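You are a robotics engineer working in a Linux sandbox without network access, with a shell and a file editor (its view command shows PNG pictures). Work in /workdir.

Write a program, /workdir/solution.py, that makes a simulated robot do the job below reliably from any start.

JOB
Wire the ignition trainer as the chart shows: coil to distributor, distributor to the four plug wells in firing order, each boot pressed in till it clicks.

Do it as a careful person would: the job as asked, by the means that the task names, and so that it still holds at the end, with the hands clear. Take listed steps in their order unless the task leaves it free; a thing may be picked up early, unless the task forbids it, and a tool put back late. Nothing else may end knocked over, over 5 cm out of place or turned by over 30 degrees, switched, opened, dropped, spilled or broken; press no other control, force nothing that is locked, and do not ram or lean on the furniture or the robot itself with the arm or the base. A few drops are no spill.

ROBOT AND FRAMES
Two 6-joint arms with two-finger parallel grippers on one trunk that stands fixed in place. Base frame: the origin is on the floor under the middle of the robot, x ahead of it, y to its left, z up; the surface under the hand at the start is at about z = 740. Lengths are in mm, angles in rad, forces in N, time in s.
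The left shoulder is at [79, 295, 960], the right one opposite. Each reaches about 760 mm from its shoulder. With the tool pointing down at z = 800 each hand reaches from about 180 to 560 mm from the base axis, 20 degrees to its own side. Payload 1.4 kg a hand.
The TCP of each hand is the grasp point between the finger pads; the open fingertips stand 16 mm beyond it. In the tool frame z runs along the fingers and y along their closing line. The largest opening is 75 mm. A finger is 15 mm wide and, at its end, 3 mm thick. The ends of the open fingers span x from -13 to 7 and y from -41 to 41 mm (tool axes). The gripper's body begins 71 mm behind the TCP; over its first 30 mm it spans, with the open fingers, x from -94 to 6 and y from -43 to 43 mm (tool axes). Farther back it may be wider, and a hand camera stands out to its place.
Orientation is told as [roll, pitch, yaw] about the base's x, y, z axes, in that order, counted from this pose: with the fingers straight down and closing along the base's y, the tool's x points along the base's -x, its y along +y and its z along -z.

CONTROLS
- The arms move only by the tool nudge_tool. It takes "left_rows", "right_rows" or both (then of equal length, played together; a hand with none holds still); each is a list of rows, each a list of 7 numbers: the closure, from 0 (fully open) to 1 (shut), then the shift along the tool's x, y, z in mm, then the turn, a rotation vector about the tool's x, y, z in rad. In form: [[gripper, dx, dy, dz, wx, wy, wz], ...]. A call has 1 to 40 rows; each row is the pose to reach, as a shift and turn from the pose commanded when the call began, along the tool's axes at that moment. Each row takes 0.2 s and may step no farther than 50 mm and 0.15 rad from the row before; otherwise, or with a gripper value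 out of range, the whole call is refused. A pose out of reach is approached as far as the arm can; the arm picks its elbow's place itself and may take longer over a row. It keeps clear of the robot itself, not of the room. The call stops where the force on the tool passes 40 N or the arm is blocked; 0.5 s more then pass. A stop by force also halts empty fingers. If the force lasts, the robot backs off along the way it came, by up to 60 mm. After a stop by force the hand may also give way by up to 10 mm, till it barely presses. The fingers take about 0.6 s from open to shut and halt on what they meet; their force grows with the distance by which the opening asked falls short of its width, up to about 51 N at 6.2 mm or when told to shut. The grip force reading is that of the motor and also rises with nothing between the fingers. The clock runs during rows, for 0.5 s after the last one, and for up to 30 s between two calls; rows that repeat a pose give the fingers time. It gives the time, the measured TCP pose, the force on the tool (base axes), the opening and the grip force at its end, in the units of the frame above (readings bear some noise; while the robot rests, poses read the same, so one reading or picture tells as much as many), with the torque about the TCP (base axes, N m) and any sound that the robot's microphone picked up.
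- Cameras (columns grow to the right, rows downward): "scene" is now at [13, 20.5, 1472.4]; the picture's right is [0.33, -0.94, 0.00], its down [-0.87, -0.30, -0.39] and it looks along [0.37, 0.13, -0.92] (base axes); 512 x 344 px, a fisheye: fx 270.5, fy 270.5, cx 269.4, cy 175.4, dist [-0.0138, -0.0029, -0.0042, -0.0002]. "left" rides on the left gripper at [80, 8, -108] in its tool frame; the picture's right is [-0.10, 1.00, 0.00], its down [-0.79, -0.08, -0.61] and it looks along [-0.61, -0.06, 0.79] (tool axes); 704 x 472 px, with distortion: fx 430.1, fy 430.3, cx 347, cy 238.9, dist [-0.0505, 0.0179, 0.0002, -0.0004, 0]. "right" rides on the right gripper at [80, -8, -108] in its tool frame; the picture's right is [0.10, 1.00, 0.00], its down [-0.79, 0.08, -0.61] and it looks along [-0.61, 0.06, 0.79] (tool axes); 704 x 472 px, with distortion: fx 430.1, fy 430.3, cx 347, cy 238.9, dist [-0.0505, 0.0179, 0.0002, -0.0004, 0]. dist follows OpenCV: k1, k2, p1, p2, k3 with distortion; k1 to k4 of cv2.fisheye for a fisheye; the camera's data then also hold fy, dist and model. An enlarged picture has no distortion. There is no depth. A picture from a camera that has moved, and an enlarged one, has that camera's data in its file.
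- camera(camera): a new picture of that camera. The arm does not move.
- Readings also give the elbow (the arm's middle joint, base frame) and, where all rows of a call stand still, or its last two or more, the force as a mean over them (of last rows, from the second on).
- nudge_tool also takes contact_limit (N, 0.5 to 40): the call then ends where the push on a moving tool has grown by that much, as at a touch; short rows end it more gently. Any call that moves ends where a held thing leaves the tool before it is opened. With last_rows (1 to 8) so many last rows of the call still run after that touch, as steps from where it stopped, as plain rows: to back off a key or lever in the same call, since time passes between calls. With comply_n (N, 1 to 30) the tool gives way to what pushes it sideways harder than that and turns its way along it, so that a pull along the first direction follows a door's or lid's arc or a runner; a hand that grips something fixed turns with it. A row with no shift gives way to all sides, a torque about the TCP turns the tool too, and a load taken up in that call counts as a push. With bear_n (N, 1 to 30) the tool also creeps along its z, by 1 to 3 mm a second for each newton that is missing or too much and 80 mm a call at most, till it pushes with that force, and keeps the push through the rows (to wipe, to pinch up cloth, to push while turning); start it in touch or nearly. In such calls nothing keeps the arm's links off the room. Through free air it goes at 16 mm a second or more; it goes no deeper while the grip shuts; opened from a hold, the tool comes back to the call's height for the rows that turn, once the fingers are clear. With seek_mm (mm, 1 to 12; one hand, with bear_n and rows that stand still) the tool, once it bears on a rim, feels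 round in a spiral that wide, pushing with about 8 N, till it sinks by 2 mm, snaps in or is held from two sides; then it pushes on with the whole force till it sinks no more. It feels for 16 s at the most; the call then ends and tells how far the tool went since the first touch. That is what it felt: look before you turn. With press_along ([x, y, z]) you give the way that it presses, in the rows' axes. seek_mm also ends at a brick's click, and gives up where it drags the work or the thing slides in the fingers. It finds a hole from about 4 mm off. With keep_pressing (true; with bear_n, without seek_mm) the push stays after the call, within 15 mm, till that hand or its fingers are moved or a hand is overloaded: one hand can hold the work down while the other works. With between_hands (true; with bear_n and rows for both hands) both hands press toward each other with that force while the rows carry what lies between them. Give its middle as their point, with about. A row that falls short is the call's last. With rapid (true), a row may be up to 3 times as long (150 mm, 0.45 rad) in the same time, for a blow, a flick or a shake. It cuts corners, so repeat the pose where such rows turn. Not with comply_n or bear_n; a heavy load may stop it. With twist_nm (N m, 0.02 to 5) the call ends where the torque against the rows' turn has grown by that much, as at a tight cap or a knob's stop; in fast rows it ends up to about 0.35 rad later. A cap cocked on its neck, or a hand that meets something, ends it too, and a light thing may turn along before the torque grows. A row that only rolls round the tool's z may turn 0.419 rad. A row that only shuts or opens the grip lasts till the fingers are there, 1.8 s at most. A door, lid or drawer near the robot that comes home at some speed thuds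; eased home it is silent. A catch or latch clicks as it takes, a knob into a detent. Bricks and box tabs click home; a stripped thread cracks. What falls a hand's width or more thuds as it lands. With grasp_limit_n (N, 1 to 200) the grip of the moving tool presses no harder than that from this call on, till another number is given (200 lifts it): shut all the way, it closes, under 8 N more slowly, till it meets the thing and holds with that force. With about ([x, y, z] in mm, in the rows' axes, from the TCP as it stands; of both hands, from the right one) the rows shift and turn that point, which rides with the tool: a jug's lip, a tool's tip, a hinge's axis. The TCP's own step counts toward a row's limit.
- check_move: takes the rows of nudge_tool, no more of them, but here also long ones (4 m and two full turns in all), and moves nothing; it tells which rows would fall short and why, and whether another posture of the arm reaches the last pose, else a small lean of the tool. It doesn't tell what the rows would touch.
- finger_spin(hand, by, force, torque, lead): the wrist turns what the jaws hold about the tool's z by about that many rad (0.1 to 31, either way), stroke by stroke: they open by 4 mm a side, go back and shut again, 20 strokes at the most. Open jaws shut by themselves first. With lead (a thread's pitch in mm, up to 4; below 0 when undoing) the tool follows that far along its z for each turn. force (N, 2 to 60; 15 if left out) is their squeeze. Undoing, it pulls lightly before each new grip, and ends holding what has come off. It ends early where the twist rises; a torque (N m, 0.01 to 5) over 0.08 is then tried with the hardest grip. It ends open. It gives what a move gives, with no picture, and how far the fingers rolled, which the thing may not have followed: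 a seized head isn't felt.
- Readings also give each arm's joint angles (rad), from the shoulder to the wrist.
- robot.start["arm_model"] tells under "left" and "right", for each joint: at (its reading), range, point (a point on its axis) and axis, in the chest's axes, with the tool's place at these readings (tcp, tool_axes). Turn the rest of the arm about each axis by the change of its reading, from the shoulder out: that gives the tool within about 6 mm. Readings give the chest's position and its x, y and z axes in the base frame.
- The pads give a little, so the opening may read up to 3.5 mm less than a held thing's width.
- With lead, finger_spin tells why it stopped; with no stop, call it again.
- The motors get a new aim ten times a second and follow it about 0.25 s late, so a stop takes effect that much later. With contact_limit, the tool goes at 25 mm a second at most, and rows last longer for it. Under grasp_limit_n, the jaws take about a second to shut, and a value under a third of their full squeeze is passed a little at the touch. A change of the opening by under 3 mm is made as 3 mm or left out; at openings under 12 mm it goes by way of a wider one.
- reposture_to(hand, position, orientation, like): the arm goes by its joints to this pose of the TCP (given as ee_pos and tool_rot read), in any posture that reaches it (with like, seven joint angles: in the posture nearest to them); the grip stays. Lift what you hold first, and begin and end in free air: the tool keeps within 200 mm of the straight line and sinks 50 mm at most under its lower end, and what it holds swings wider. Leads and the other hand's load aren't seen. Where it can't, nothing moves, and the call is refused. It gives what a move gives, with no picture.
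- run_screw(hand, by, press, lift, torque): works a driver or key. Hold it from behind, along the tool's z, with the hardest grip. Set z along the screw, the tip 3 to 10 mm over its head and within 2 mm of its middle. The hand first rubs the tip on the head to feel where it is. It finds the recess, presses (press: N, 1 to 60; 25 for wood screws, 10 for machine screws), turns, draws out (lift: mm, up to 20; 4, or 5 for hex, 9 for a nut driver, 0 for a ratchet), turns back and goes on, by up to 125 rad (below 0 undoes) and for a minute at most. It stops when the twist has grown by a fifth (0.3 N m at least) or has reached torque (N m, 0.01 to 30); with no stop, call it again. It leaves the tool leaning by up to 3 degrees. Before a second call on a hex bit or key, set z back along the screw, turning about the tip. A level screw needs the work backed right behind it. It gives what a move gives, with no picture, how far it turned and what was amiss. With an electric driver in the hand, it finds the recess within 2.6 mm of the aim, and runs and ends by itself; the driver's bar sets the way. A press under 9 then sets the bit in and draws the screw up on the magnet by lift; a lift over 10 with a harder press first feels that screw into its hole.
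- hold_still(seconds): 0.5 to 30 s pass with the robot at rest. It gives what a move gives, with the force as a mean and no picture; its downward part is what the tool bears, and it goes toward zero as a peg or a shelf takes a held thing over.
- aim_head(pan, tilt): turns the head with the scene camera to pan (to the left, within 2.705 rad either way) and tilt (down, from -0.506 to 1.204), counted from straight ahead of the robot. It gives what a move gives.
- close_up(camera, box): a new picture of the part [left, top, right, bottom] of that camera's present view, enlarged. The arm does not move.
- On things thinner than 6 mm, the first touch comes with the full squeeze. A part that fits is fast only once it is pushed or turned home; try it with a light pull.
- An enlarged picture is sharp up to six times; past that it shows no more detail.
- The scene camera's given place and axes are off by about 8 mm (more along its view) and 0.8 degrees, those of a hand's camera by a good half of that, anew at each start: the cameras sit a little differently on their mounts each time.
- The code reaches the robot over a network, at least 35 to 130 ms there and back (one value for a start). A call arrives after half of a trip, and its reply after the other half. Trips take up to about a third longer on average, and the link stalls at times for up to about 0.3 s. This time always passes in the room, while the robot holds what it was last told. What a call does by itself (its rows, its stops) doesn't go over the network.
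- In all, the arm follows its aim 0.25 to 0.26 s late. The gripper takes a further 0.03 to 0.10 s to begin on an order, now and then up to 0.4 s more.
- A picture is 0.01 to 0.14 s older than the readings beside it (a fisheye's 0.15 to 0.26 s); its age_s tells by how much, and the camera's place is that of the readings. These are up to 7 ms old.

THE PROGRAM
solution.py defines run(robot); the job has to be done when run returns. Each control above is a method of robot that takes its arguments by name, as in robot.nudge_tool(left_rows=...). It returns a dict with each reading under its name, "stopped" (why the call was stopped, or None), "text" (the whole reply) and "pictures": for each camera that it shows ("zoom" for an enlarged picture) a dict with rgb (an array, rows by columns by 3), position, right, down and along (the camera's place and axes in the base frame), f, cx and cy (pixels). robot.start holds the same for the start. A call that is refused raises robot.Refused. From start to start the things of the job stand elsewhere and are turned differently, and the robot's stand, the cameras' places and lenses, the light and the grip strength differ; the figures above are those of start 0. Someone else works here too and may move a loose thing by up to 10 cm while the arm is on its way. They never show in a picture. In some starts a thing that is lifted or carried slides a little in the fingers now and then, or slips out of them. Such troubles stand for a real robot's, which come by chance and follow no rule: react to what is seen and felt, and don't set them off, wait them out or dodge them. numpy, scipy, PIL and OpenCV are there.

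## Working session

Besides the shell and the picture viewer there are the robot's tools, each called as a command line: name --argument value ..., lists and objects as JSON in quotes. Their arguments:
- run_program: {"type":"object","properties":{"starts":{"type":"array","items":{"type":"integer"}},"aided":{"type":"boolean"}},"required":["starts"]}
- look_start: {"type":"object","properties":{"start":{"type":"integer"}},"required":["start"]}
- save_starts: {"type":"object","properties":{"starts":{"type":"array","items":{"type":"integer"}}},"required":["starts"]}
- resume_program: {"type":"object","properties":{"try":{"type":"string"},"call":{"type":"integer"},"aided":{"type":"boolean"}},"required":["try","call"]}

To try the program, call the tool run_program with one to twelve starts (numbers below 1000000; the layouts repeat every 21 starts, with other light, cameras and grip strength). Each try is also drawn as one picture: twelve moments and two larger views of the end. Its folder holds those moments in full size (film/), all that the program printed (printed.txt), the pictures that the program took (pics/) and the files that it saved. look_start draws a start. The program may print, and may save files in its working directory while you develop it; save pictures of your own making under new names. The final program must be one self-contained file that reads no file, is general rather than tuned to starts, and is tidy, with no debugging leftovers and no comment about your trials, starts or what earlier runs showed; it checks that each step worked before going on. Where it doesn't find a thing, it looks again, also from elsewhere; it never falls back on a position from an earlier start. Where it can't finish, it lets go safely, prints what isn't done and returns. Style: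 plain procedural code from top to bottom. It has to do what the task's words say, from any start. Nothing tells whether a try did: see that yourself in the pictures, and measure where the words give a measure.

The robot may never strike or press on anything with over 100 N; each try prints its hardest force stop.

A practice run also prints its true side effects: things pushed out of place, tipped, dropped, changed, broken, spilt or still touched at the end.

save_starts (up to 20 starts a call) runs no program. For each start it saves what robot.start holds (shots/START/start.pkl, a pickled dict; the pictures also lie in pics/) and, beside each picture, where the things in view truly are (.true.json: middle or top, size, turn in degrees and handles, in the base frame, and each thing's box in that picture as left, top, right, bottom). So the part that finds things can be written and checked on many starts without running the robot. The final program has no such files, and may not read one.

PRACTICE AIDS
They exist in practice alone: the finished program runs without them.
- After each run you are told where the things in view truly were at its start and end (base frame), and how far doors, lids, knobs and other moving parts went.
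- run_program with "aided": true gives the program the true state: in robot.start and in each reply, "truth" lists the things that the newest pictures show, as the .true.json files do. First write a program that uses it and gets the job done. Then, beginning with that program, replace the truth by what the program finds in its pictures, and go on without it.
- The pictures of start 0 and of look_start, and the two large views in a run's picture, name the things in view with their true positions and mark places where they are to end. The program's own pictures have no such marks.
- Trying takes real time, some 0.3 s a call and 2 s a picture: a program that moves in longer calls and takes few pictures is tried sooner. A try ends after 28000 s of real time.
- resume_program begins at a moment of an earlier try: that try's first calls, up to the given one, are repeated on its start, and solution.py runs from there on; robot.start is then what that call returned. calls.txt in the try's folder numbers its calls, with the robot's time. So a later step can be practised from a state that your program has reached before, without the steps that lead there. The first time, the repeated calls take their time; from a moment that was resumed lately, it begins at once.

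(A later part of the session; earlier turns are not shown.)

```bash
cd /workdir && cat parts/40_motion* parts/50_setup*
```

```text
# ---------------------------------------------------------------- moving the arms

JOINT_STIFFNESS = np.array([80.0, 80, 80, 10, 10, 10])  # N m per rad
JOINT_PLAY = np.array([6, 11, 9, 10, 8, 6]) / 1000  # lead (rad) at which a joint overcomes its friction
MOST_DROOP = np.array([40, 50, 50, 130, 130, 80]) / 1000
STAND = np.array([(0, 0, 165, 400, 0, 900), (-20, 0, 0, 0, 90, 1500)], float)  # the robot's deck and mast


class Trouble(Exception):
    """A step has not worked."""


def new_arm(reply, hand):
    """What is known of an arm. Its slack is, for each joint, the droop and the play under its aim."""
    q = solve(hand, *read_pose(reply, hand))[0]
    return SimpleNamespace(aim=q, closure=0.0, held=None, least_opening=0.0, socket=None,
                           errors=np.zeros(19), cov=np.diag(ARM_SPREAD ** 2), calibration=None, view=None,
                           slack=np.c_[np.zeros(6), JOINT_PLAY],
                           slack_cov=np.tile(np.diag([0.005, 0.002]) ** 2, (6, 1, 1)))


def readings(job, hand):
    return solve(hand, *read_pose(job.reply, hand))[0]


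def posture(job, hand):
    """The true joint angles."""
    q = readings(job, hand)
    return q + misreading(hand, q, job.arms[hand].errors)


def tool_pose(job, hand):
    return true_tool(hand, readings(job, hand), job.arms[hand].errors)


def opening_of(job, hand):
    return job.reply[hand + "_gripper_width"]


def reach(job, hand, p, R):
    """The true joint angles for tool poses in the world, and their room (rad) to the limits."""
    errors = job.arms[hand].errors
    return solve(hand, p - errors[10:13], R, errors[:6])


def send(job, aims, **options):
    """Play rows of joint aims, as many for each hand. Tells whether they all ran."""
    lead_in = max(rows_between(hand, job.arms[hand].aim, rows[0], 44) for hand, rows in aims.items())
    aims = {hand: np.vstack([np.linspace(job.arms[hand].aim, rows[0], 2 + int(lead_in))[1:-1], rows])
            for hand, rows in aims.items()}
    for first in range(0, len(next(iter(aims.values()))), 40):
        rows = {}
        for hand, all_aims in aims.items():
            arm = job.arms[hand]
            chunk = np.clip(all_aims[first:first + 40], JOINT_LOW + 0.01, JOINT_HIGH - 0.01)
            p0, R0 = chain(hand, arm.aim)[:2]
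            rows[hand + "_rows"] = [[arm.closure, *((p - p0) @ R0).tolist(), *turn_of(R0.T @ R).tolist()]
                                    for p, R in zip(*chain(hand, chunk)[:2])]
            arm.aim = chunk[-1]
        job.reply = job.robot.nudge_tool(**rows, **options)
        job.clicked |= "snap" in job.reply["text"]
        cut_short = job.reply["stopped"] or "short by" in job.reply["text"]
        for hand in aims if cut_short else ():
            rest_here(job, hand)
        for hand, arm in job.arms.items():
            if arm.held and opening_of(job, hand) < arm.least_opening:
                arm.held = None
                raise Trouble(f"a boot has slipped out of the {hand} hand")
        if cut_short:
            return False
    return True


def rest_here(job, hand):
    """After a stop, make the pose that the arm has reached its aim."""
    job.arms[hand].aim = readings(job, hand)
    try:
        job.reply = job.robot.reposture_to(hand=hand, position=job.reply[hand + "_ee_pos"],
                                           orientation=job.reply[hand + "_tool_rot"],
                                           like=job.reply[hand + "_joint angles"])
    except job.robot.Refused as refusal:
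        print(f"The {hand} arm stays as it is: {refusal}")


def learn_slack(arm, before, aims, after):
    """Follow each joint's droop and play from where it came to rest under the aims."""
    for j in range(6):
        (droop, play), q, last = arm.slack[j], before[j], None
        for aim in aims[:, j]:
            if abs(aim - droop - q) > play - 1e-5:
                last = aim, np.sign(aim - droop - q)
                q = aim - droop - play * last[1]
        arm.slack_cov[j] += np.diag([0.0005 ** 2 + (0.002 * size(after - before)) ** 2, 0.0002 ** 2])
        if last is not None:
            H, surprise = np.array([1, last[1]]), np.clip(q - after[j], -0.025, 0.025)
            arm.slack_cov[j, 0, 0] += (0.5 * surprise) ** 2
            gain = arm.slack_cov[j] @ H / (H @ arm.slack_cov[j] @ H + 0.004 ** 2)
            arm.slack[j] += gain * surprise
            arm.slack_cov[j] -= np.outer(gain, H @ arm.slack_cov[j])
    wound, play = aims[-1] - after, 1.1 * arm.slack[:, 1]
    arm.slack[:, 0] = np.clip(arm.slack[:, 0], wound - play, wound + play)
    arm.slack = np.clip(arm.slack, np.c_[-MOST_DROOP, 0.3 * JOINT_PLAY], np.c_[MOST_DROOP, 2.2 * JOINT_PLAY])


def rows_between(hand, a, b, pace):
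    p, R = chain(hand, np.linspace(a, b, 5))[:2]
    swing = max(size(turn_of(R[k].T @ R[k + 1])) for k in range(4))
    return 4 * max(size(np.diff(p, axis=0)).max() / pace, swing / min(0.09, pace / 250))


def follow(job, paths, pace=30, free=True, ease=1, rest=2):
    """Take the hands through postures, each joint's aim leading by its slack. Tells if they got through.

    pace is in mm a row, and it is reached and left over ease rows."""
    lengths = {}
    for hand, path in paths.items():
        path = np.vstack([posture(job, hand), path])
        steps = [rows_between(hand, a, b, pace) + 1e-6 for a, b in itertools.pairwise(path)]
        lengths[hand] = path, np.r_[0, np.cumsum(steps)]
    count = int(np.ceil(max(along[-1] for _, along in lengths.values())))
    shares = np.r_[0, np.cumsum(np.convolve(np.ones(count), np.hanning(ease + 2)[1:-1]))]
    aims, before = {}, {hand: readings(job, hand) for hand in paths}
    for hand, (path, along) in lengths.items():
        arm, at = job.arms[hand], along[-1] * shares / shares[-1]
        rows = np.stack([np.interp(at, along, joint) for joint in path.T], 1)
        rows = np.array([q - misreading(hand, q - misreading(hand, q, arm.errors), arm.errors) for q in rows])
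        lead = arm.slack[:, 1] * np.clip(np.diff(rows, axis=0) / np.diff(shares / shares[-1])[:, None] / 0.0012, -1, 1)
        lead = np.vstack([lead] + [lead[-1]] * rest + [0 * lead[-1]])
        aims[hand] = np.vstack([rows[1:]] + [rows[-1]] * (rest + 1)) + arm.slack[:, 0] + lead
    done = send(job, aims)
    if done and free:
        for hand in paths:
            learn_slack(job.arms[hand], before[hand], aims[hand], readings(job, hand))
    return done


def straight(job, hand, p, R, start=None):
    """Postures along a straight line to a tool pose, and their least room."""
    p0, R0 = start or tool_pose(job, hand)
    swing = turn_of(R @ R0.T)
    share = np.linspace(0, 1, 2 + int(size(p - p0) / 15 + size(swing) / 0.1))[1:]
    q, room = reach(job, hand, p0 + share[:, None] * (p - p0), about(unit(swing), share * size(swing)) @ R0)
    return q, room.min()


def glide(job, hand, p, R, pace=20, free=True):
    path, room = straight(job, hand, p, R)
    return room > 0 and follow(job, {hand: path}, pace, free)


def settle(job, hand, p, R, within=0.8, tries=4):
    """Bring the tool closely to a pose nearby."""
    for _ in range(tries):
        now, axes = tool_pose(job, hand)
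        if size(now - p) < within and size(turn_of(axes.T @ R)) < within / 80:
            break
        glide(job, hand, p, R, 10)
    return size(tool_pose(job, hand)[0] - p)


def set_fingers(job, hand, opening):
    arm = job.arms[hand]
    arm.closure = float(np.clip(1 - opening / 75, 0, 1))
    send(job, {hand: np.array([arm.aim] * 4)})


# ---------------------------------------------------------------- keeping clear

def hand_balls(hand, opening):
    """Balls (x, y, z, radius) that fill the hand, in the tool's frame; the fingers' come first."""
    ridge = [(6.5 - t / 2, t / 2, z, t / 2) for z, t in ((14.5, 3), (4, 5), (-8, 7), (-24, 13), (-40, 19), (-54, 25))]
    slant = [(x + 2, 2, z - 1, 2) for x, _, z in FINGER_SLANT[[0, 2, 3, 4, 5]]] + [(-50, 5, -56, 5)]
    fingers = [(x, s * (y + opening / 2), z, r) for x, y, z, r in ridge + slant for s in (1, -1)]
    body = [(x, y, -86, 20) for x in (-76, -44, -12) for y in (-25, 25)]
    y = 8 * SIDE[hand]
    return np.array(fingers + body + [(-44, 0, -128, 38), (45, y, -110, 10), (84, y, -113, 18)])


def arm_balls(job, hand, q, opening=None, held=None):
    """Places and radii of balls that fill the hand, a boot in it and the forearm, at postures q."""
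    balls = hand_balls(hand, opening_of(job, hand) if opening is None else opening)
    if held:
        balls = np.vstack([balls, [(*held.tip - back * held.axis, r) for back, r in ((5, 5), (22, 9))]])
    p, R, joints, _ = chain(hand, q)
    share = np.linspace(0, 1, 5)[:, None]
    forearm = joints[..., 2:3, :] + share * (joints[..., 3:4, :] - joints[..., 2:3, :])
    places = np.concatenate([p[..., None, :] + balls[:, :3] @ np.swapaxes(R, -1, -2), forearm, joints[..., 4:5, :]], -2)
    return places + job.arms[hand].errors[10:13], np.r_[balls[:, 3], [38] * 6]


def solids_of(job, wide=False):
    """The trainer with the boots that are in it, and the chart behind it; wide adds the cords' arches."""
    arches = [(0, SOCKETS[name][1], 20, 70, 30, 985) for name in job.seated if wide]
    return np.vstack([with_boots(job.seated), (300, -150, 200, 700, 0, 1015), *arches])


def room_around(job, hand, q, opening=None, wide=False):
    """How far (mm) the arm stays from the table, and from all else, at postures q."""
    places, radii = arm_balls(job, hand, q, opening, job.arms[hand].held)
    others, other_radii = arm_balls(job, OTHER[hand], posture(job, OTHER[hand]))
    big = other_radii > 4
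    gaps = [gap_to(STAND, places), (size(places[..., None, :] - others[big]) - other_radii[big]).min(-1) - 12]
    if job.site:
        gaps.append(gap_to(solids_of(job, wide), to_trainer(job.site, places)))
    return (places[..., 2] - radii).min(-1) - TABLE, (np.min(gaps, 0) - radii).min(-1)


def travel(job, hand, p, R, pace=36):
    """Take the hand to a pose by a way that keeps clear, over and around what is between."""
    start, (goal, room) = posture(job, hand), reach(job, hand, p, R)
    if room < 0:
        raise Trouble(f"a pose is out of the {hand} arm's reach")
    s, stops = SIDE[hand], [start, goal]
    places = [(at + UP * up - X * back, axes) for at, axes in (tool_pose(job, hand), (p, R))
              for up, back in ((50, 0), (110, 0), (170, 0), (30, 70), (100, 90), (170, 90))]
    places += [(np.array([300, s * y, 980]), tool_axes(0, 0.3)) for y in (150, 300, 450)]
    stops += [q for q, room in (reach(job, hand, *place) for place in places) if room > 0.02]
    costs, share = np.zeros((len(stops), len(stops))), np.linspace(0, 1, 12)[:, None]
    for a, b in itertools.combinations(range(len(stops)), 2):
        way = stops[a] + share * (stops[b] - stops[a])
        length = 0.25 + size(stops[b] - stops[a])
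        table, hard = room_around(job, hand, way)
        soft = np.minimum(room_around(job, hand, way, wide=True)[1], table - 20)
        costs[a, b] = length * (1 + np.mean(np.clip(25 - soft, 0, 60)) / 6 + np.mean(np.clip(20 - hard, 0, 60)) / 2)
        costs[a, b] += 3 * np.clip(6 - min(table[1:].min(), hard[1:].min()), 0, 60)
    before = dijkstra(costs, directed=False, indices=0, return_predecessors=True)[1]
    way = [1]
    while before[way[0]] > 0:
        way.insert(0, before[way[0]])
    if not follow(job, {hand: [stops[k] for k in way]}, pace, ease=12 if job.arms[hand].held else 1):
        raise Trouble(f"the {hand} arm was stopped on its way")


def park(job, hand):
    """Take the hand out to its side, where it hides nothing from the scene camera."""
    place = np.array([170, SIDE[hand] * 580, 990])
    if size(tool_pose(job, hand)[0] - place) > 30:
        travel(job, hand, place, tool_axes(SIDE[hand] * 1.0, 0.15))


# ---------------------------------------------------------------- taking pictures

def scene_picture(job, point=None, half=45):
    """The scene camera's picture, whole or enlarged around a point, with the camera's error taken off."""
    if point is None:
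        job.scene = picture = job.robot.camera(camera="scene")["pictures"]["scene"]
    else:
        pixel = project(nudged_camera(job.scene, job.scene_error), point)
        picture = enlarged(job, "scene", job.scene, pixel, (half, half))
    return nudged_camera(prepared(picture), job.scene_error)


def enlarged(job, camera, whole, pixel, half):
    height, width = whole["rgb"].shape[:2]
    middle = np.clip(pixel, half, np.subtract((width, height), half))
    box = [int(round(v)) for v in (*(middle - half), *(middle + half))]
    return job.robot.close_up(camera=camera, box=box)["pictures"]["zoom"]


def hand_picture(job, hand, around=None):
    """A hand camera's picture, whole or enlarged around a point in the tool's frame."""
    arm = job.arms[hand]
    if around is None:
        arm.view = picture = job.robot.camera(camera=hand)["pictures"][hand]
    else:
        picture = enlarged(job, hand, arm.view, project(placed(arm.view, *mount(hand, arm.errors)), around), (117, 78))
    picture = prepared(picture)
    picture["joints"] = joints_at_picture(hand, picture)
    in_tool = placed(picture, *mount(hand, arm.errors))
    picture["hidden"] = blotted(in_tool, finger_bodies(opening_of(job, hand)), 7)
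    return picture


# ---------------------------------------------------------------- getting to know the place

HEAD_POSES = ((0, 1.1), (0.2, 1.0), (-0.2, 1.15))


def look_anew(job):
    """Turn the head to its next pose, and find the trainer in its view. Once found, the trainer fixes the world."""
    for _ in HEAD_POSES:
        pan, tilt = next(job.head_poses)
        job.reply = job.robot.aim_head(pan=pan, tilt=tilt)
        send(job, {"left": np.array([job.arms["left"].aim])})
        whole = scene_picture(job)
        rough = np.r_[job.site.origin[:2], job.site.yaw] if job.site else spot_trainer(whole)
        cams = [scene_picture(job, to_world(site_at(rough), (0, y, 800))) for y in (30, -160, -350)]
        values, fit = fit_trainer(cams, rough, job.seated, known=bool(job.site))
        log("trainer", values, fit, keep=cams)
        if fit > 0.4:
            job.site, job.scene_error = job.site or site_at(values), job.scene_error + values[3:]
            return
    raise Trouble("the trainer was not found")


# Views for each arm's calibration: the point looked at (trainer's frame), the tool's azimuth
# and tilt, and the distance.
CALIBRATION_VIEWS = {
    "left": (((0, -30, 800), -0.3, 0.3, 340), ((0, 20, 820), 0.5, 0.7, 260), ((0, 20, 820), -1.2, 0.5, 250),
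             ((0, -40, 820), -0.5, 0.85, 230), ((-20, 60, 790), 1.3, 0.15, 270)),
    "right": (((0, -300, 790), 0.2, 0.3, 340), ((0, -370, 790), -0.5, 0.6, 250), ((0, -330, 790), 1.3, 0.4, 260),
              ((0, -60, 810), 0.8, 0.8, 250), ((-20, -380, 780), -1.3, 0.15, 270)),
}


def calibrate(job, hand):
    """Tie the arm's readings to the world by looking at the trainer from several postures."""
    arm, good, mounted = job.arms[hand], 0, False
    for point, azimuth, tilt, distance in CALIBRATION_VIEWS[hand]:
        R = tool_axes(azimuth + job.site.yaw, tilt)
        places = (to_world(job.site, point) - R @ mount(hand, arm.errors)[0]
                  - np.arange(distance, distance + 200, 20)[:, None] * (R @ unit([-0.38, 0, 0.92])))
        q, room = reach(job, hand, places, R[None])
        usable = (room > 0.08) & (np.minimum(*room_around(job, hand, q)) > 45)
        if not usable.any():
            log("no view", hand, point)
            continue
        travel(job, hand, places[usable.argmax()], R)
        picture = hand_picture(job, hand)
        if not mounted:
            errors, cov, fit = find_mount(hand, picture, opening_of(job, hand), arm.errors, arm.cov)
            mounted = fit > 0.75
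            log("mount", hand, errors[13:16], fit)
            if not mounted:
                continue
            arm.errors, arm.cov = errors, cov
            picture = hand_picture(job, hand)
        cam, errors, cov, fit = learn_from(hand, [picture], lambda eye: trainer_outline(job.site, eye),
                                           arm.errors, arm.cov)
        log("view", hand, fit, cam["position"] - hand_camera(hand, picture, arm.errors)["position"], keep=cam)
        if fit > 0.45:
            arm.errors, arm.cov, good = errors, cov, good + 1
    if good < 2:
        raise Trouble(f"the {hand} arm could not be calibrated")
    arm.calibration = arm.errors.copy(), arm.cov.copy()


def new_job(robot):
    """What is known of the robot, the trainer and the leads."""
    return SimpleNamespace(robot=robot, reply=robot.start, arms={hand: new_arm(robot.start, hand) for hand in SIDE},
                           head_poses=itertools.cycle(HEAD_POSES), scene=None, scene_error=np.zeros(6), site=None,
                           lying={}, tried=[], laid=0, in_hand=None, sound=False, clicked=False, seated=set())
```

```bash
cd /workdir && cat parts/60_take* parts/70_plug*
```

```text
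# ---------------------------------------------------------------- taking a boot

# The angle between the fingers and a boot. Its tip then is in the hand camera's view, and its cord
# passes the fingers' slides.
GRIP_SLANT, HANGING_SLANT = 1.07, 1.17
GRIP_BACK = {"short": 30.0, "long": 39.0, "cord": 93.0}  # from the tip to where the fingers hold
GRIP_DEPTH = 9.0  # of the boot's axis beyond the TCP
STAND_OFF = 65.0


def grip_pose(boot, approach, slant, by_cord=False):
    """The tool's pose on a boot or its cord, for one or many directions (square to the boot) from which it comes.

    With a slant below zero the hand is turned round, its camera on the side of the cord."""
    z = np.cos(slant) * boot.axis + abs(np.sin(slant)) * approach
    x = np.sin(slant) * boot.axis - np.sign(slant) * np.cos(slant) * approach
    back, depth = (GRIP_BACK["cord"], 4.0) if by_cord else (GRIP_BACK[boot.kind], GRIP_DEPTH)
    return boot.tip - back * boot.axis - depth * z, np.stack([x, np.cross(z, x), z], -1)


def in_fingers(boot, p, R):
    """The boot in the frame of a tool that shuts on it at this pose."""
    return new_boot(boot.kind, boot.colour, (boot.tip - p) @ R * (1, 0, 1), unit(boot.axis @ R * (1, 0, 1)))


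def plan_grip(job, hand, boot, liked, slants):
    """The cost, approach and slant of the best way to take a boot, near the approach that is liked."""
    swings, plans = np.linspace(-np.pi, np.pi, 36, endpoint=False), []
    approaches = about(boot.axis, swings) @ across(liked, boot.axis)
    for slant in slants:
        p, R = grip_pose(boot, approaches, slant)
        q, room = reach(job, hand, p - np.array([0, 0.5, 1])[:, None, None] * STAND_OFF * R[..., 2], R[None])
        table, other = room_around(job, hand, q, 31)
        cords = room_around(job, hand, q, 31, wide=True)[1].min(0)
        room, table, other = room.min(0), table.min(0), other.min(0)
        costs = (np.abs(swings) + 2 * abs(slant - slants[0]) + 8 * np.clip(0.15 - room, 0, 1)
                 + 0.4 * np.clip(1 - table, 0, 99) + 0.1 * np.clip(15 - other, 0, 99)
                 + 0.05 * np.clip(5 - cords, 0, 99))
        costs[(room < 0.03) | (table < -5) | (other < 0)] = np.inf
        plans.append((costs.min(), approaches[costs.argmin()], slant))
    return min(plans, key=lambda plan: plan[0])


def boot_picture(job, hand):
    return tinted(hand_camera(hand, hand_picture(job, hand), job.arms[hand].errors))


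def close_on(job, hand, boot, approach, slant, deeper=0.0, by_cord=False):
    """Go in from the stand-off and shut the fingers on the boot, or on the cord behind it."""
    p, R = grip_pose(boot, across(approach, boot.axis), slant, by_cord)
    least, most = (2, 9) if by_cord else (7.5, 19)
    settle(job, hand, p - 26 * R[:, 2], R, 1.5, 2)
    glide(job, hand, p + deeper * R[:, 2], R, 8, free=False)
    at, axes = tool_pose(job, hand)
    log("at grip", (at - p) @ R, turn_of(R.T @ axes))
    set_fingers(job, hand, 0)
    log("opening", opening_of(job, hand), job.reply[hand + "_finger_force"])
    if not least < opening_of(job, hand) < most:
        set_fingers(job, hand, opening_of(job, hand) + 30)
        glide(job, hand, p - STAND_OFF * R[:, 2], R)
        raise Trouble(f"the {hand} hand has missed a boot")
    job.arms[hand].held, job.arms[hand].least_opening = in_fingers(boot, at, axes), least


def measure_held(job, hand, pictures, afresh):
    """Measure how the boot lies in the hand: afresh, or where it can have moved by little."""
    arm = job.arms[hand]
    cams = [placed(picture, *mount(hand, arm.errors)) for picture in pictures]
    spread = np.array([6, 1.5, 7, 0.15, 0.05, 0.08] if afresh else [1.5, 0.7, 1.5, 0.05, 0.03, 0.02])
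    held = fit_held(cams, arm.held, np.clip(1 - opening_of(job, hand) / 16, 0, 1), spread)
    log("held", hand, held.merit, held.tip, np.degrees(np.arctan2(held.axis[0], held.axis[2])), held.axis[1], held.narrowed, opening_of(job, hand), keep=(cams[0], held) if afresh else None)
    if held.merit < 0.4:
        raise Trouble(f"the boot is not seen in the {hand} hand")
    arm.held = held


def held_pictures(job, hand, whole):
    """An enlarged picture of the held boot's tip, after a whole one if that is asked for."""
    held = job.arms[hand].held
    return [hand_picture(job, hand, around) for around in [None] * whole + [held.tip + 3 * held.axis]]


def without_boot(job, hand, picture):
    held, cam = job.arms[hand].held, placed(picture, *mount(hand, job.arms[hand].errors))
    nose, radius, length = BOOTS[held.kind]
    parts = [np.vstack([arc(held.tip - back * held.axis, r, ANY, RING, Y, np.cross(held.axis, Y))[:, 0] for back in ends])
             for r, ends in ((radius, (0, nose)), (BOOT_RADIUS, (nose, length)))]
    return dict(picture, hidden=picture["hidden"] | blotted(cam, parts, 7))


def well_held(job, hand):
    """Measure the held boot, and tell whether it lies in the fingers so that it can be plugged in."""
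    try:
        measure_held(job, hand, held_pictures(job, hand, True), afresh=True)
    except Trouble:
        return False
    held = job.arms[hand].held
    grip = held.tip[0] / held.axis[0]
    depth, behind = held.tip[2] - grip * held.axis[2], grip - GRIP_BACK[held.kind]
    log("grip", hand, depth, behind)
    return -12 < depth < 19 and -8 < behind < 15 and 0.8 < np.arccos(held.axis[2]) < 1.3


def take_lying(job, hand, boot, approach, slant):
    p, R = grip_pose(boot, approach, slant)
    set_fingers(job, hand, 31)
    travel(job, hand, p - STAND_OFF * R[:, 2], R)
    cam = boot_picture(job, hand)
    seen = fit_boot([cam], boot, np.array([6, 6, 4, 0.07, 0.07, 0.08]))
    log("lying", hand, seen.merit, seen.tip - boot.tip, seen.axis, boot.axis, keep=(cam, seen))
    if seen.merit < 0.4:
        raise Trouble("a boot is no longer where it was")
    close_on(job, hand, seen, approach, slant, deeper=1)
    at, axes = tool_pose(job, hand)
    glide(job, hand, at + 50 * UP, axes)


# ---------------------------------------------------------------- holding a lead up

HOIST_PITCH = 0.45  # by which the held boot points down
# How the free boot hangs then. For a cord's length: how far its back is beside and below the held
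# boot's back, and how it leans.
HANGING = np.array([(240, 190, 127, 0.5), (280, 187, 186, 0.3), (370, 175, 286, 0.12), (490, 155, 419, 0.03),
                    (590, 140, 520, 0.0)])


def held_boot(job, hand):
    """The boot that a hand holds, in the world."""
    (p, R), held = tool_pose(job, hand), job.arms[hand].held
    return new_boot(held.kind, held.colour, p + R @ held.tip, R @ held.axis)


def holding_axes(held, axis, approach):
    """The tool's axes at which the held boot has this axis, the fingers coming along approach."""
    inward = across(UP, held.axis)
    return (np.stack(np.broadcast_arrays(axis, approach, np.cross(axis, approach)), -1)
            @ np.array([held.axis, inward, np.cross(held.axis, inward)]))


def hoist(job, hand, length, place, side):
    """Hold the lead so that the back of its free boot hangs at the place, the hand to this side of it.

    Gives that boot's axis."""
    held, swings, plans = job.arms[hand].held, np.arange(-2.4, 2.5, 0.15), []
    aside, below, lean = (np.interp(length, HANGING[:, 0], column) for column in HANGING.T[1:])
    for bearing in np.arange(0.3, 2.0, 0.2):
        outward = heading(side * bearing)
        axis = np.cos(HOIST_PITCH) * outward - np.sin(HOIST_PITCH) * UP
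        R = holding_axes(held, axis, about(axis, swings) @ across(-UP, axis))
        p = place + aside * outward + below * UP - R @ held.back
        q, room = reach(job, hand, p, R)
        costs = (2 * abs(bearing - 1.45) + 0.3 * np.abs(swings) + 6 * np.clip(0.25 - room, 0, 9)
                 + 0.03 * np.clip(40 - np.minimum(*room_around(job, hand, q, wide=True)), 0, 999))
        plans.append((costs.min(), p[costs.argmin()], R[costs.argmin()], outward))
    _, p, R, outward = min(plans, key=lambda plan: plan[0])
    log("hoist", _, p, outward, R[:, 2], reach(job, hand, p, R)[1])
    travel(job, hand, p, R, 24)
    return -np.sin(lean) * outward - np.cos(lean) * UP


def spot_boot(cam, expected, spread):
    """The boot in a hand picture that is most like the expected one, within about spread (mm) of it."""
    depth, dice = (expected.back - cam["position"]) @ cam["along"], np.random.default_rng(0)
    pixels = cord_ends(cam, expected.colour, int(9 * cam["f"] / depth), 3)
    pixels = pixels[size(pixels - project(cam, expected.back)) < 1.2 * spread * cam["f"] / depth]
    if not len(pixels):
        return None
    sights = ray(cam, pixels[dice.integers(len(pixels), size=30000)])
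    ranges = size(expected.back - cam["position"]) + spread * dice.uniform(-1, 1, (len(sights), 1))
    axes = unit(expected.axis + 0.25 * dice.standard_normal(sights.shape))
    tips = cam["position"] + ranges * sights + BOOTS[expected.kind][2] * axes
    best = boot_merit([cam], new_boot(expected.kind, expected.colour, tips, axes)).argmax()
    sideways = across(axes[best], sights[best])
    axis = unit(sideways + sights[best] * (expected.axis @ sights[best]) / size(np.cross(expected.axis, sights[best])))
    boot = fit_boot([cam], new_boot(expected.kind, expected.colour, tips[best], axis), np.r_[[8.0] * 3, [0.1] * 3])
    log("spot", boot.merit, boot.back - expected.back, boot.axis, keep=(cam, boot))
    return boot if boot.merit > 0.45 else None


def look_at(job, hand, point, azimuth, distance):
    """Bring the hand to where its camera sees the point from the side, from near this azimuth."""
    options = [(abs(swing) + abs(tilt - 0.95), tool_axes(azimuth + swing, tilt))
               for swing in np.arange(-0.6, 0.61, 0.15) for tilt in (0.5, 0.75, 0.95)]
    costs, R = (np.array(part) for part in zip(*options))
    p = point - R @ (mount(hand, job.arms[hand].errors)[0] + distance * unit([-0.45, 0, 0.89]))
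    q, room = reach(job, hand, p, R)
    costs += 10 * np.clip(0.12 - room, 0, 9) + 0.05 * np.clip(30 - np.minimum(*room_around(job, hand, q)), 0, 999)
    travel(job, hand, p[costs.argmin()], R[costs.argmin()])


def take_hanging(job, hand, boot, by_cord=False):
    """Take a boot that hangs in the air, coming along the table's edge with nothing dark behind it."""
    cost, approach, slant = plan_grip(job, hand, boot, heading(-1.6 * SIDE[hand]), (HANGING_SLANT,))
    if not np.isfinite(cost):
        raise Trouble("a hanging boot is out of reach")
    p, R = grip_pose(boot, approach, slant)
    travel(job, hand, p - STAND_OFF * R[:, 2], R)
    sightings = []
    for _ in range(12):
        seen = spot_boot(boot_picture(job, hand), boot, 45)
        if not seen:
            raise Trouble("a hanging boot was lost from view")
        sightings.append(seen)
        tips = np.array([each.tip for each in sightings[-3:]])
        swing = size(tips - tips.mean(0)).max()
        log("hanging", swing, job.reply["time"])
        if swing < 2.5 and len(sightings) == 3:
            break
        if swing >= 2.5:
            sightings = []
        job.reply = job.robot.hold_still(seconds=0.5 if sightings else min(1 + swing, 12))
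    else:
        raise Trouble("a hanging boot does not come to rest")
    boot = new_boot(boot.kind, boot.colour, tips.mean(0), unit(sum(each.axis for each in sightings)))
    log("final", boot.back, boot.axis)
    close_on(job, hand, boot, approach, slant + 0.1 * by_cord, 0 if by_cord else -3, by_cord)


def let_go(job, hand, distance=STAND_OFF, opening=30):
    job.arms[hand].held = None
    set_fingers(job, hand, opening)
    p, R = tool_pose(job, hand)
    glide(job, hand, p - distance * R[:, 2], R)


RUN_IN = 70.0  # by which a lead is dragged straight as it is laid down


def owner_of(lead, boot, hand):
    """The hand that is to plug in a boot of this lead; this hand, if either will do."""
    return hand if boot.kind == boot_for(sockets_of(lead)[hand])[0] else OTHER[hand]


def plan_laying(job, hand, held, lead):
    """The best way to lay a lead out straight in front of the trainer, clear of those that are wired before it.

    Gives the cost, the tool's pose as it lets go, and the direction from there to the free end."""
    length, owner, order = LEADS[lead][0], owner_of(lead, held, hand), leads_left(job)
    s = SIDE[owner]
    x, y, angle = np.array(list(itertools.product(range(-210, -100, 15), range(-570, 340, 30),
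                                                  np.linspace(-0.24, 0.24, 9)))).T
    backs = to_world(job.site, np.c_[x, y, 0 * x + TABLE + BOOT_RADIUS + 5])
    angle = angle + job.site.yaw + s * np.pi / 2
    lines = backs[:, None] - heading(angle)[:, None] * np.linspace(-60, length + 60 + RUN_IN, 24)[:, None]
    outside = np.maximum(np.abs(to_trainer(job.site, lines)[..., :2] - (-150, -125)) - (45, 505), 0)
    costs = (0.15 * size(outside).max(1) + np.abs(lines[:, 12, 1]) / 300
             + 0.03 * np.clip(-390 - s * lines[:, -1, 1], 0, 999))
    for other, way in job.lying.items():
        if other != lead and other in order:
            weight = 12 if other == order[0] else 4 if order.index(other) < order.index(lead) else 1.5
            costs += weight * np.clip((38 - cKDTree(way.places).query(lines)[0].min(1)) / 22, 0, 1)
    k, bend, swing = np.array(list(itertools.product(range(len(x)), np.arange(0, 1.7, 0.4), (-0.4, 0, 0.4)))).T
    k = k.astype(int)
    axes = heading(angle[k] + s * bend)
    boots = new_boot(held.kind, held.colour, backs[k] + BOOTS[held.kind][2] * axes, axes)
    R = holding_axes(held, axes, np.sin(swing)[:, None] * np.cross(UP, axes) - np.cos(swing)[:, None] * UP)
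    p = boots.tip - R @ held.tip
    (q, room), (_, grip_room) = reach(job, hand, p, R), reach(job, owner, *grip_pose(boots, -UP, GRIP_SLANT))
    costs = (costs[k] + 5 * bend + 2 * np.abs(swing) + 30 * np.clip(0.2 - np.minimum(room, grip_room), 0, 9)
             + 0.15 * np.clip(-215 - to_trainer(job.site, boots.tip)[:, 0], 0, 999))
    best = np.argsort(costs)[:300]
    table, other = room_around(job, hand, q[best], 30)
    costs = costs[best] + 0.2 * np.clip(15 - other, 0, 99) + 0.4 * np.clip(-table, 0, 99)
    best = best[costs.argmin()]
    return costs.min(), p[best], R[best], -heading(angle[k[best]])


def lay_down(job, hand, lead):
    """Let the lead's free end down on the table, drag it straight and let go of it."""
    held, length = job.arms[hand].held, LEADS[lead][0]
    s = SIDE[owner_of(lead, held, hand)]
    _, p, R, way = plan_laying(job, hand, held, lead)
    x, y, _z = p + R @ held.back + (length + RUN_IN) * way
    log("lay", _, to_trainer(job.site, p + R @ held.back), way, R @ held.axis, R[:, 2])
    hoist(job, hand, length, np.array([x, s * max(s * y, -330), 840]), s)
    at, axes = tool_pose(job, hand)
    midway = at + (p - at) * (0.6, 0.6, 0.4), turn(turn_of(R @ axes.T) / 2) @ axes
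    (first, room), (second, more_room) = straight(job, hand, *midway), straight(job, hand, p + 25 * UP, R, midway)
    path = np.vstack([first, second])
    if min(room, more_room, room_around(job, hand, path, wide=True)[1].min()) < 0 or not follow(job, {hand: path}, 16):
        travel(job, hand, p + 25 * UP, R, 16)
    glide(job, hand, p, R, 10, free=False)
    let_go(job, hand)


# ---------------------------------------------------------------- plugging in

# For each socket, in the trainer's frame: the azimuth at which the hand fits between the other
# boots, and the place (x, y from the socket) from which it comes in.
WAYS_IN = {"coil": (-0.7, 0, 0), "centre": (0.8, 0, 0),
           "tower 1": (-0.45, -23, 11), "well 1": (0.9, -16, -20),
           "tower 3": (-0.5, -35, 19), "well 3": (0.7, -31, -26),
           "tower 4": (-0.72, -71, 63), "well 4": (0.5, -35, -19),
           "tower 2": (0.95, -100, -68), "well 2": (0.9, -44, -55)}


def mouth_of(job, socket):
    return to_world(job.site, SOCKETS[socket])


def way_into(job, socket):
    return heading(WAYS_IN[socket][0] + job.site.yaw)


def entry_of(job, socket, near=0.0):
    """From the socket to the place from which it is come at, or to one at least so near to the robot."""
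    x, y = WAYS_IN[socket][1:]
    return job.site.axes @ (min(x - near / 5, -near), y, 0)


def plug_pose(job, hand, socket, up, shift=0.0):
    """The tool's pose with the held boot upright and its tip so far above the socket, after a shift."""
    held = job.arms[hand].held
    R = holding_axes(held, -UP, way_into(job, socket))
    return mouth_of(job, socket) + up * UP + shift - R @ held.tip, R


def ready_pose(job, hand, socket):
    """The tool's pose with the held boot upright in front of the trainer, ready for its socket."""
    if hand == "left" and socket == LEADS[PASSED_ON][1]:
        R = holding_axes(job.arms[hand].held, -UP, heading(-1.1))
        return to_world(job.site, (-140, -100, 835)) - R @ job.arms[hand].held.tip, R
    return plug_pose(job, hand, socket, 55, entry_of(job, socket, 110))


def carry(job, poses):
    """Take the hands, with a lead, to these poses together."""
    if not follow(job, {hand: [reach(job, hand, *pose)[0]] for hand, pose in poses.items()}, 20, ease=4):
        raise Trouble("the arms were stopped while carrying a lead")


def sight(job, hand, doubt=0.0):
    """Measure the hand against the trainer, and the held boot in the hand while the socket cannot hide its tip.

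    With a doubt (mm) about the hand's place, both are measured afresh. Tells whether the socket was made out."""
    arm, mouth, afresh = job.arms[hand], mouth_of(job, job.arms[hand].socket), doubt > 0
    arm.cov[10:13, 10:13] += doubt ** 2 * np.eye(3)
    pictures = held_pictures(job, hand, afresh)
    if afresh or held_boot(job, hand).tip[2] > mouth[2] + 2.5:
        measure_held(job, hand, pictures, afresh)
    pictures = [without_boot(job, hand, picture) for picture in pictures]
    cam, errors, cov, fit = learn_from(hand, pictures, lambda eye: trainer_outline(job.site, eye, job.seated, arm.socket),
                                       arm.errors, arm.cov, 4 if afresh else 1)
    before = held_boot(job, hand).tip
    if fit > 0.4:
        if afresh:
            arm.errors, arm.cov = errors, cov
        place, axes = mount(hand, arm.errors)
        tip = cam["position"] + axes @ (arm.held.tip - place) @ camera_axes(cam)
        arm.errors[10:13] += tip - held_boot(job, hand).tip
    edges = trainer_outline(job.site, cam["position"], job.seated, arm.socket)
    own = support([(placed(pictures[-1], cam["position"], camera_axes(cam)), edges[size(edges[:, 0] - mouth) < 22])], 2)
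    log("trainer", fit, own, held_boot(job, hand).tip - before, keep=(placed(pictures[-1], cam["position"], camera_axes(cam)), edges, held_boot(job, hand)))
    return fit > 0.4 and own > 0.45


def tip_slopes(job, hand):
    """How the held boot's tip moves with each joint."""
    p, R, points, axes = chain(hand, posture(job, hand))
    return np.cross(axes, p + R @ job.arms[hand].held.tip - points)


def turn_joints(job, hand, turns, spot):
    """Turn some joints by a little, while the aims of the others stay as they are.

    As long as the held boot's tip is clear above the spot, their slack is followed."""
    arm, before = job.arms[hand], readings(job, hand)
    count = int(np.abs(turns).max() / 0.012) + 1
    rows = before + arm.slack[:, 0] + np.minimum(np.arange(1, count + 4) / count, 1)[:, None] * turns
    rows[:-1] += arm.slack[:, 1] * np.sign(turns)
    rows = np.where(np.abs(turns) < 0.0016, arm.aim, rows)
    if send(job, {hand: rows}) and held_boot(job, hand).tip[2] > spot[2] + 0.7:
        learn_slack(arm, before, rows, readings(job, hand))


def turns_to(job, hand, goal):
    """The turns of the shoulder and the wrist that bring the held boot's tip to a goal nearby."""
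    turns, joints = np.zeros(6), [1, 3, 4]
    turns[joints] = np.linalg.solve(tip_slopes(job, hand)[joints].T, goal - held_boot(job, hand).tip)
    return turns


def move_tip(job, hand, spot, up):
    """With the shoulder alone, bring the held boot's tip to a height over the spot."""
    rise = spot[2] + up - held_boot(job, hand).tip[2]
    turn_joints(job, hand, np.eye(6)[1] * rise / tip_slopes(job, hand)[1, 2], spot)


def aim_tip(job, hand, spot):
    """Turn the wrist till the shoulder alone can lower the tip onto the spot. Tells by how much it was off."""
    misses = []
    for _ in range(5):
        turns = turns_to(job, hand, spot) * (0, 0, 0, 1, 1, 0)
        shift = turns @ tip_slopes(job, hand)
        misses.append(size(shift))
        if held_boot(job, hand).tip[2] + min(shift[2], 0) < spot[2] + 2:
            move_tip(job, hand, spot, 5 - min(shift[2], 0))
        elif misses[-1] > 0.7:
            turn_joints(job, hand, turns, spot)
        else:
            break
    log("aim", np.array(misses))
    return misses[0]


def find_bore(job, hand, socket, spot):
    """Lower the held boot's tip at the spot, step by step where cords drag on the hand. Tells if it sank in."""
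    aim_tip(job, hand, spot)
    for _ in range(2):
        sight(job, hand); where(job, hand, socket, "low")
        if aim_tip(job, hand, spot) < 1.5:
            break
    move_tip(job, hand, spot, -7)
    pushes = 1
    for _ in range(14):
        sight(job, hand); where(job, hand, socket, "down")
        miss = held_boot(job, hand).tip - spot
        if miss[2] < -0.6:
            return size(miss[:2]) < 6
        pushes = pushes + 1 if size(miss[:2]) < 1.1 + 0.15 * miss[2] else 0
        if pushes > 2 and miss[2] < 0.7:
            break
        down = 0.5 if not pushes else 5 if miss[2] > 0.7 else 5 * pushes
        turn_joints(job, hand, turns_to(job, hand, spot + (miss[2] - down) * UP), spot)
    return False


def wind_up(job, hand, socket, up, force):
    """Aim the upright boot at a height over its socket's mouth, and for a moment wind the joints
    up so that they push it straight down with this force (or pull it, below zero)."""
    arm = job.arms[hand]
    q = reach(job, hand, *plug_pose(job, hand, socket, up))[0]
    rest = q - misreading(hand, q - misreading(hand, q, arm.errors), arm.errors) + arm.slack[:, 0]
    wound = rest - force * tip_slopes(job, hand)[:, 2] / 1000 / JOINT_STIFFNESS
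    rise = np.linspace(arm.aim, wound, 2 + int(abs(force) / 1.5))[1:]
    fall = np.linspace(wound, rest, 3 + int(rows_between(hand, wound, rest, 32)))
    send(job, {hand: np.vstack([rise, wound, fall])})


def pull_out(job, hand, socket):
    """Draw the held boot out of its socket."""
    for force in (4, 10, 16, 22, 28):
        wind_up(job, hand, socket, 8, -force)
        log("pulled", force, held_boot(job, hand).tip - mouth_of(job, socket))
        if held_boot(job, hand).tip[2] > mouth_of(job, socket)[2]:
            job.seated.discard(socket)
            return
    raise Trouble(f"the boot does not come out of {socket}")


def plug(job, hand, socket):
    """Find the socket's bore with the held boot's tip, and press the boot in till it clicks."""
    mouth, way, nose = mouth_of(job, socket), way_into(job, socket), BOOTS[job.arms[hand].held.kind][0]
    carry(job, {hand: plug_pose(job, hand, socket, 28, entry_of(job, socket))})
    job.arms[hand].socket = socket
    glide(job, hand, *plug_pose(job, hand, socket, 26))
    if settle(job, hand, *plug_pose(job, hand, socket, 20), 5, 3) > 10:
        raise Trouble(f"the {hand} hand is held back from {socket}")
    sight(job, hand, 4); where(job, hand, socket, "above")
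    for attempt, beyond in enumerate((0, 0, -1.2, 1.2, -2.4, 2.4)):
        for up, doubt in ((9, 1.5 + attempt), (13, 4)):
            glide(job, hand, *plug_pose(job, hand, socket, up, 2 * way), 10)
            done = sight(job, hand, doubt); where(job, hand, socket, "hover")
            if done:
                break
        settle(job, hand, *plug_pose(job, hand, socket, 6, (1.5 + beyond) * way), 2, 2)
        if not find_bore(job, hand, socket, mouth + beyond * way):
            move_tip(job, hand, mouth, 7)
            continue
        job.clicked = False
        for force in (20, 27):
            wind_up(job, hand, socket, -nose, force); where(job, hand, socket, f"F{force}")
            if job.clicked:
                job.seated.add(socket)
                return
        pull_out(job, hand, socket)
    raise Trouble(f"a boot does not go into {socket}")


def withdraw(job, hand):
    """Take the hand back from the socket at which it is, the way that it came."""
    arm = job.arms[hand]
    socket, arm.socket = arm.socket, None
    if socket and arm.held:
        glide(job, hand, *plug_pose(job, hand, socket, 28))
        glide(job, hand, *plug_pose(job, hand, socket, 28, entry_of(job, socket)))
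    elif socket:
        (p, R), entry = tool_pose(job, hand), entry_of(job, socket, 30)
        for share in (0.33, 0.66, 1):
            done = glide(job, hand, p + share * entry, R, free=False)
            log("back", done, tool_pose(job, hand)[0] - p - share * entry, job.reply[hand + "_contact_force"])
    arm.errors, arm.cov = (part.copy() for part in arm.calibration)
```

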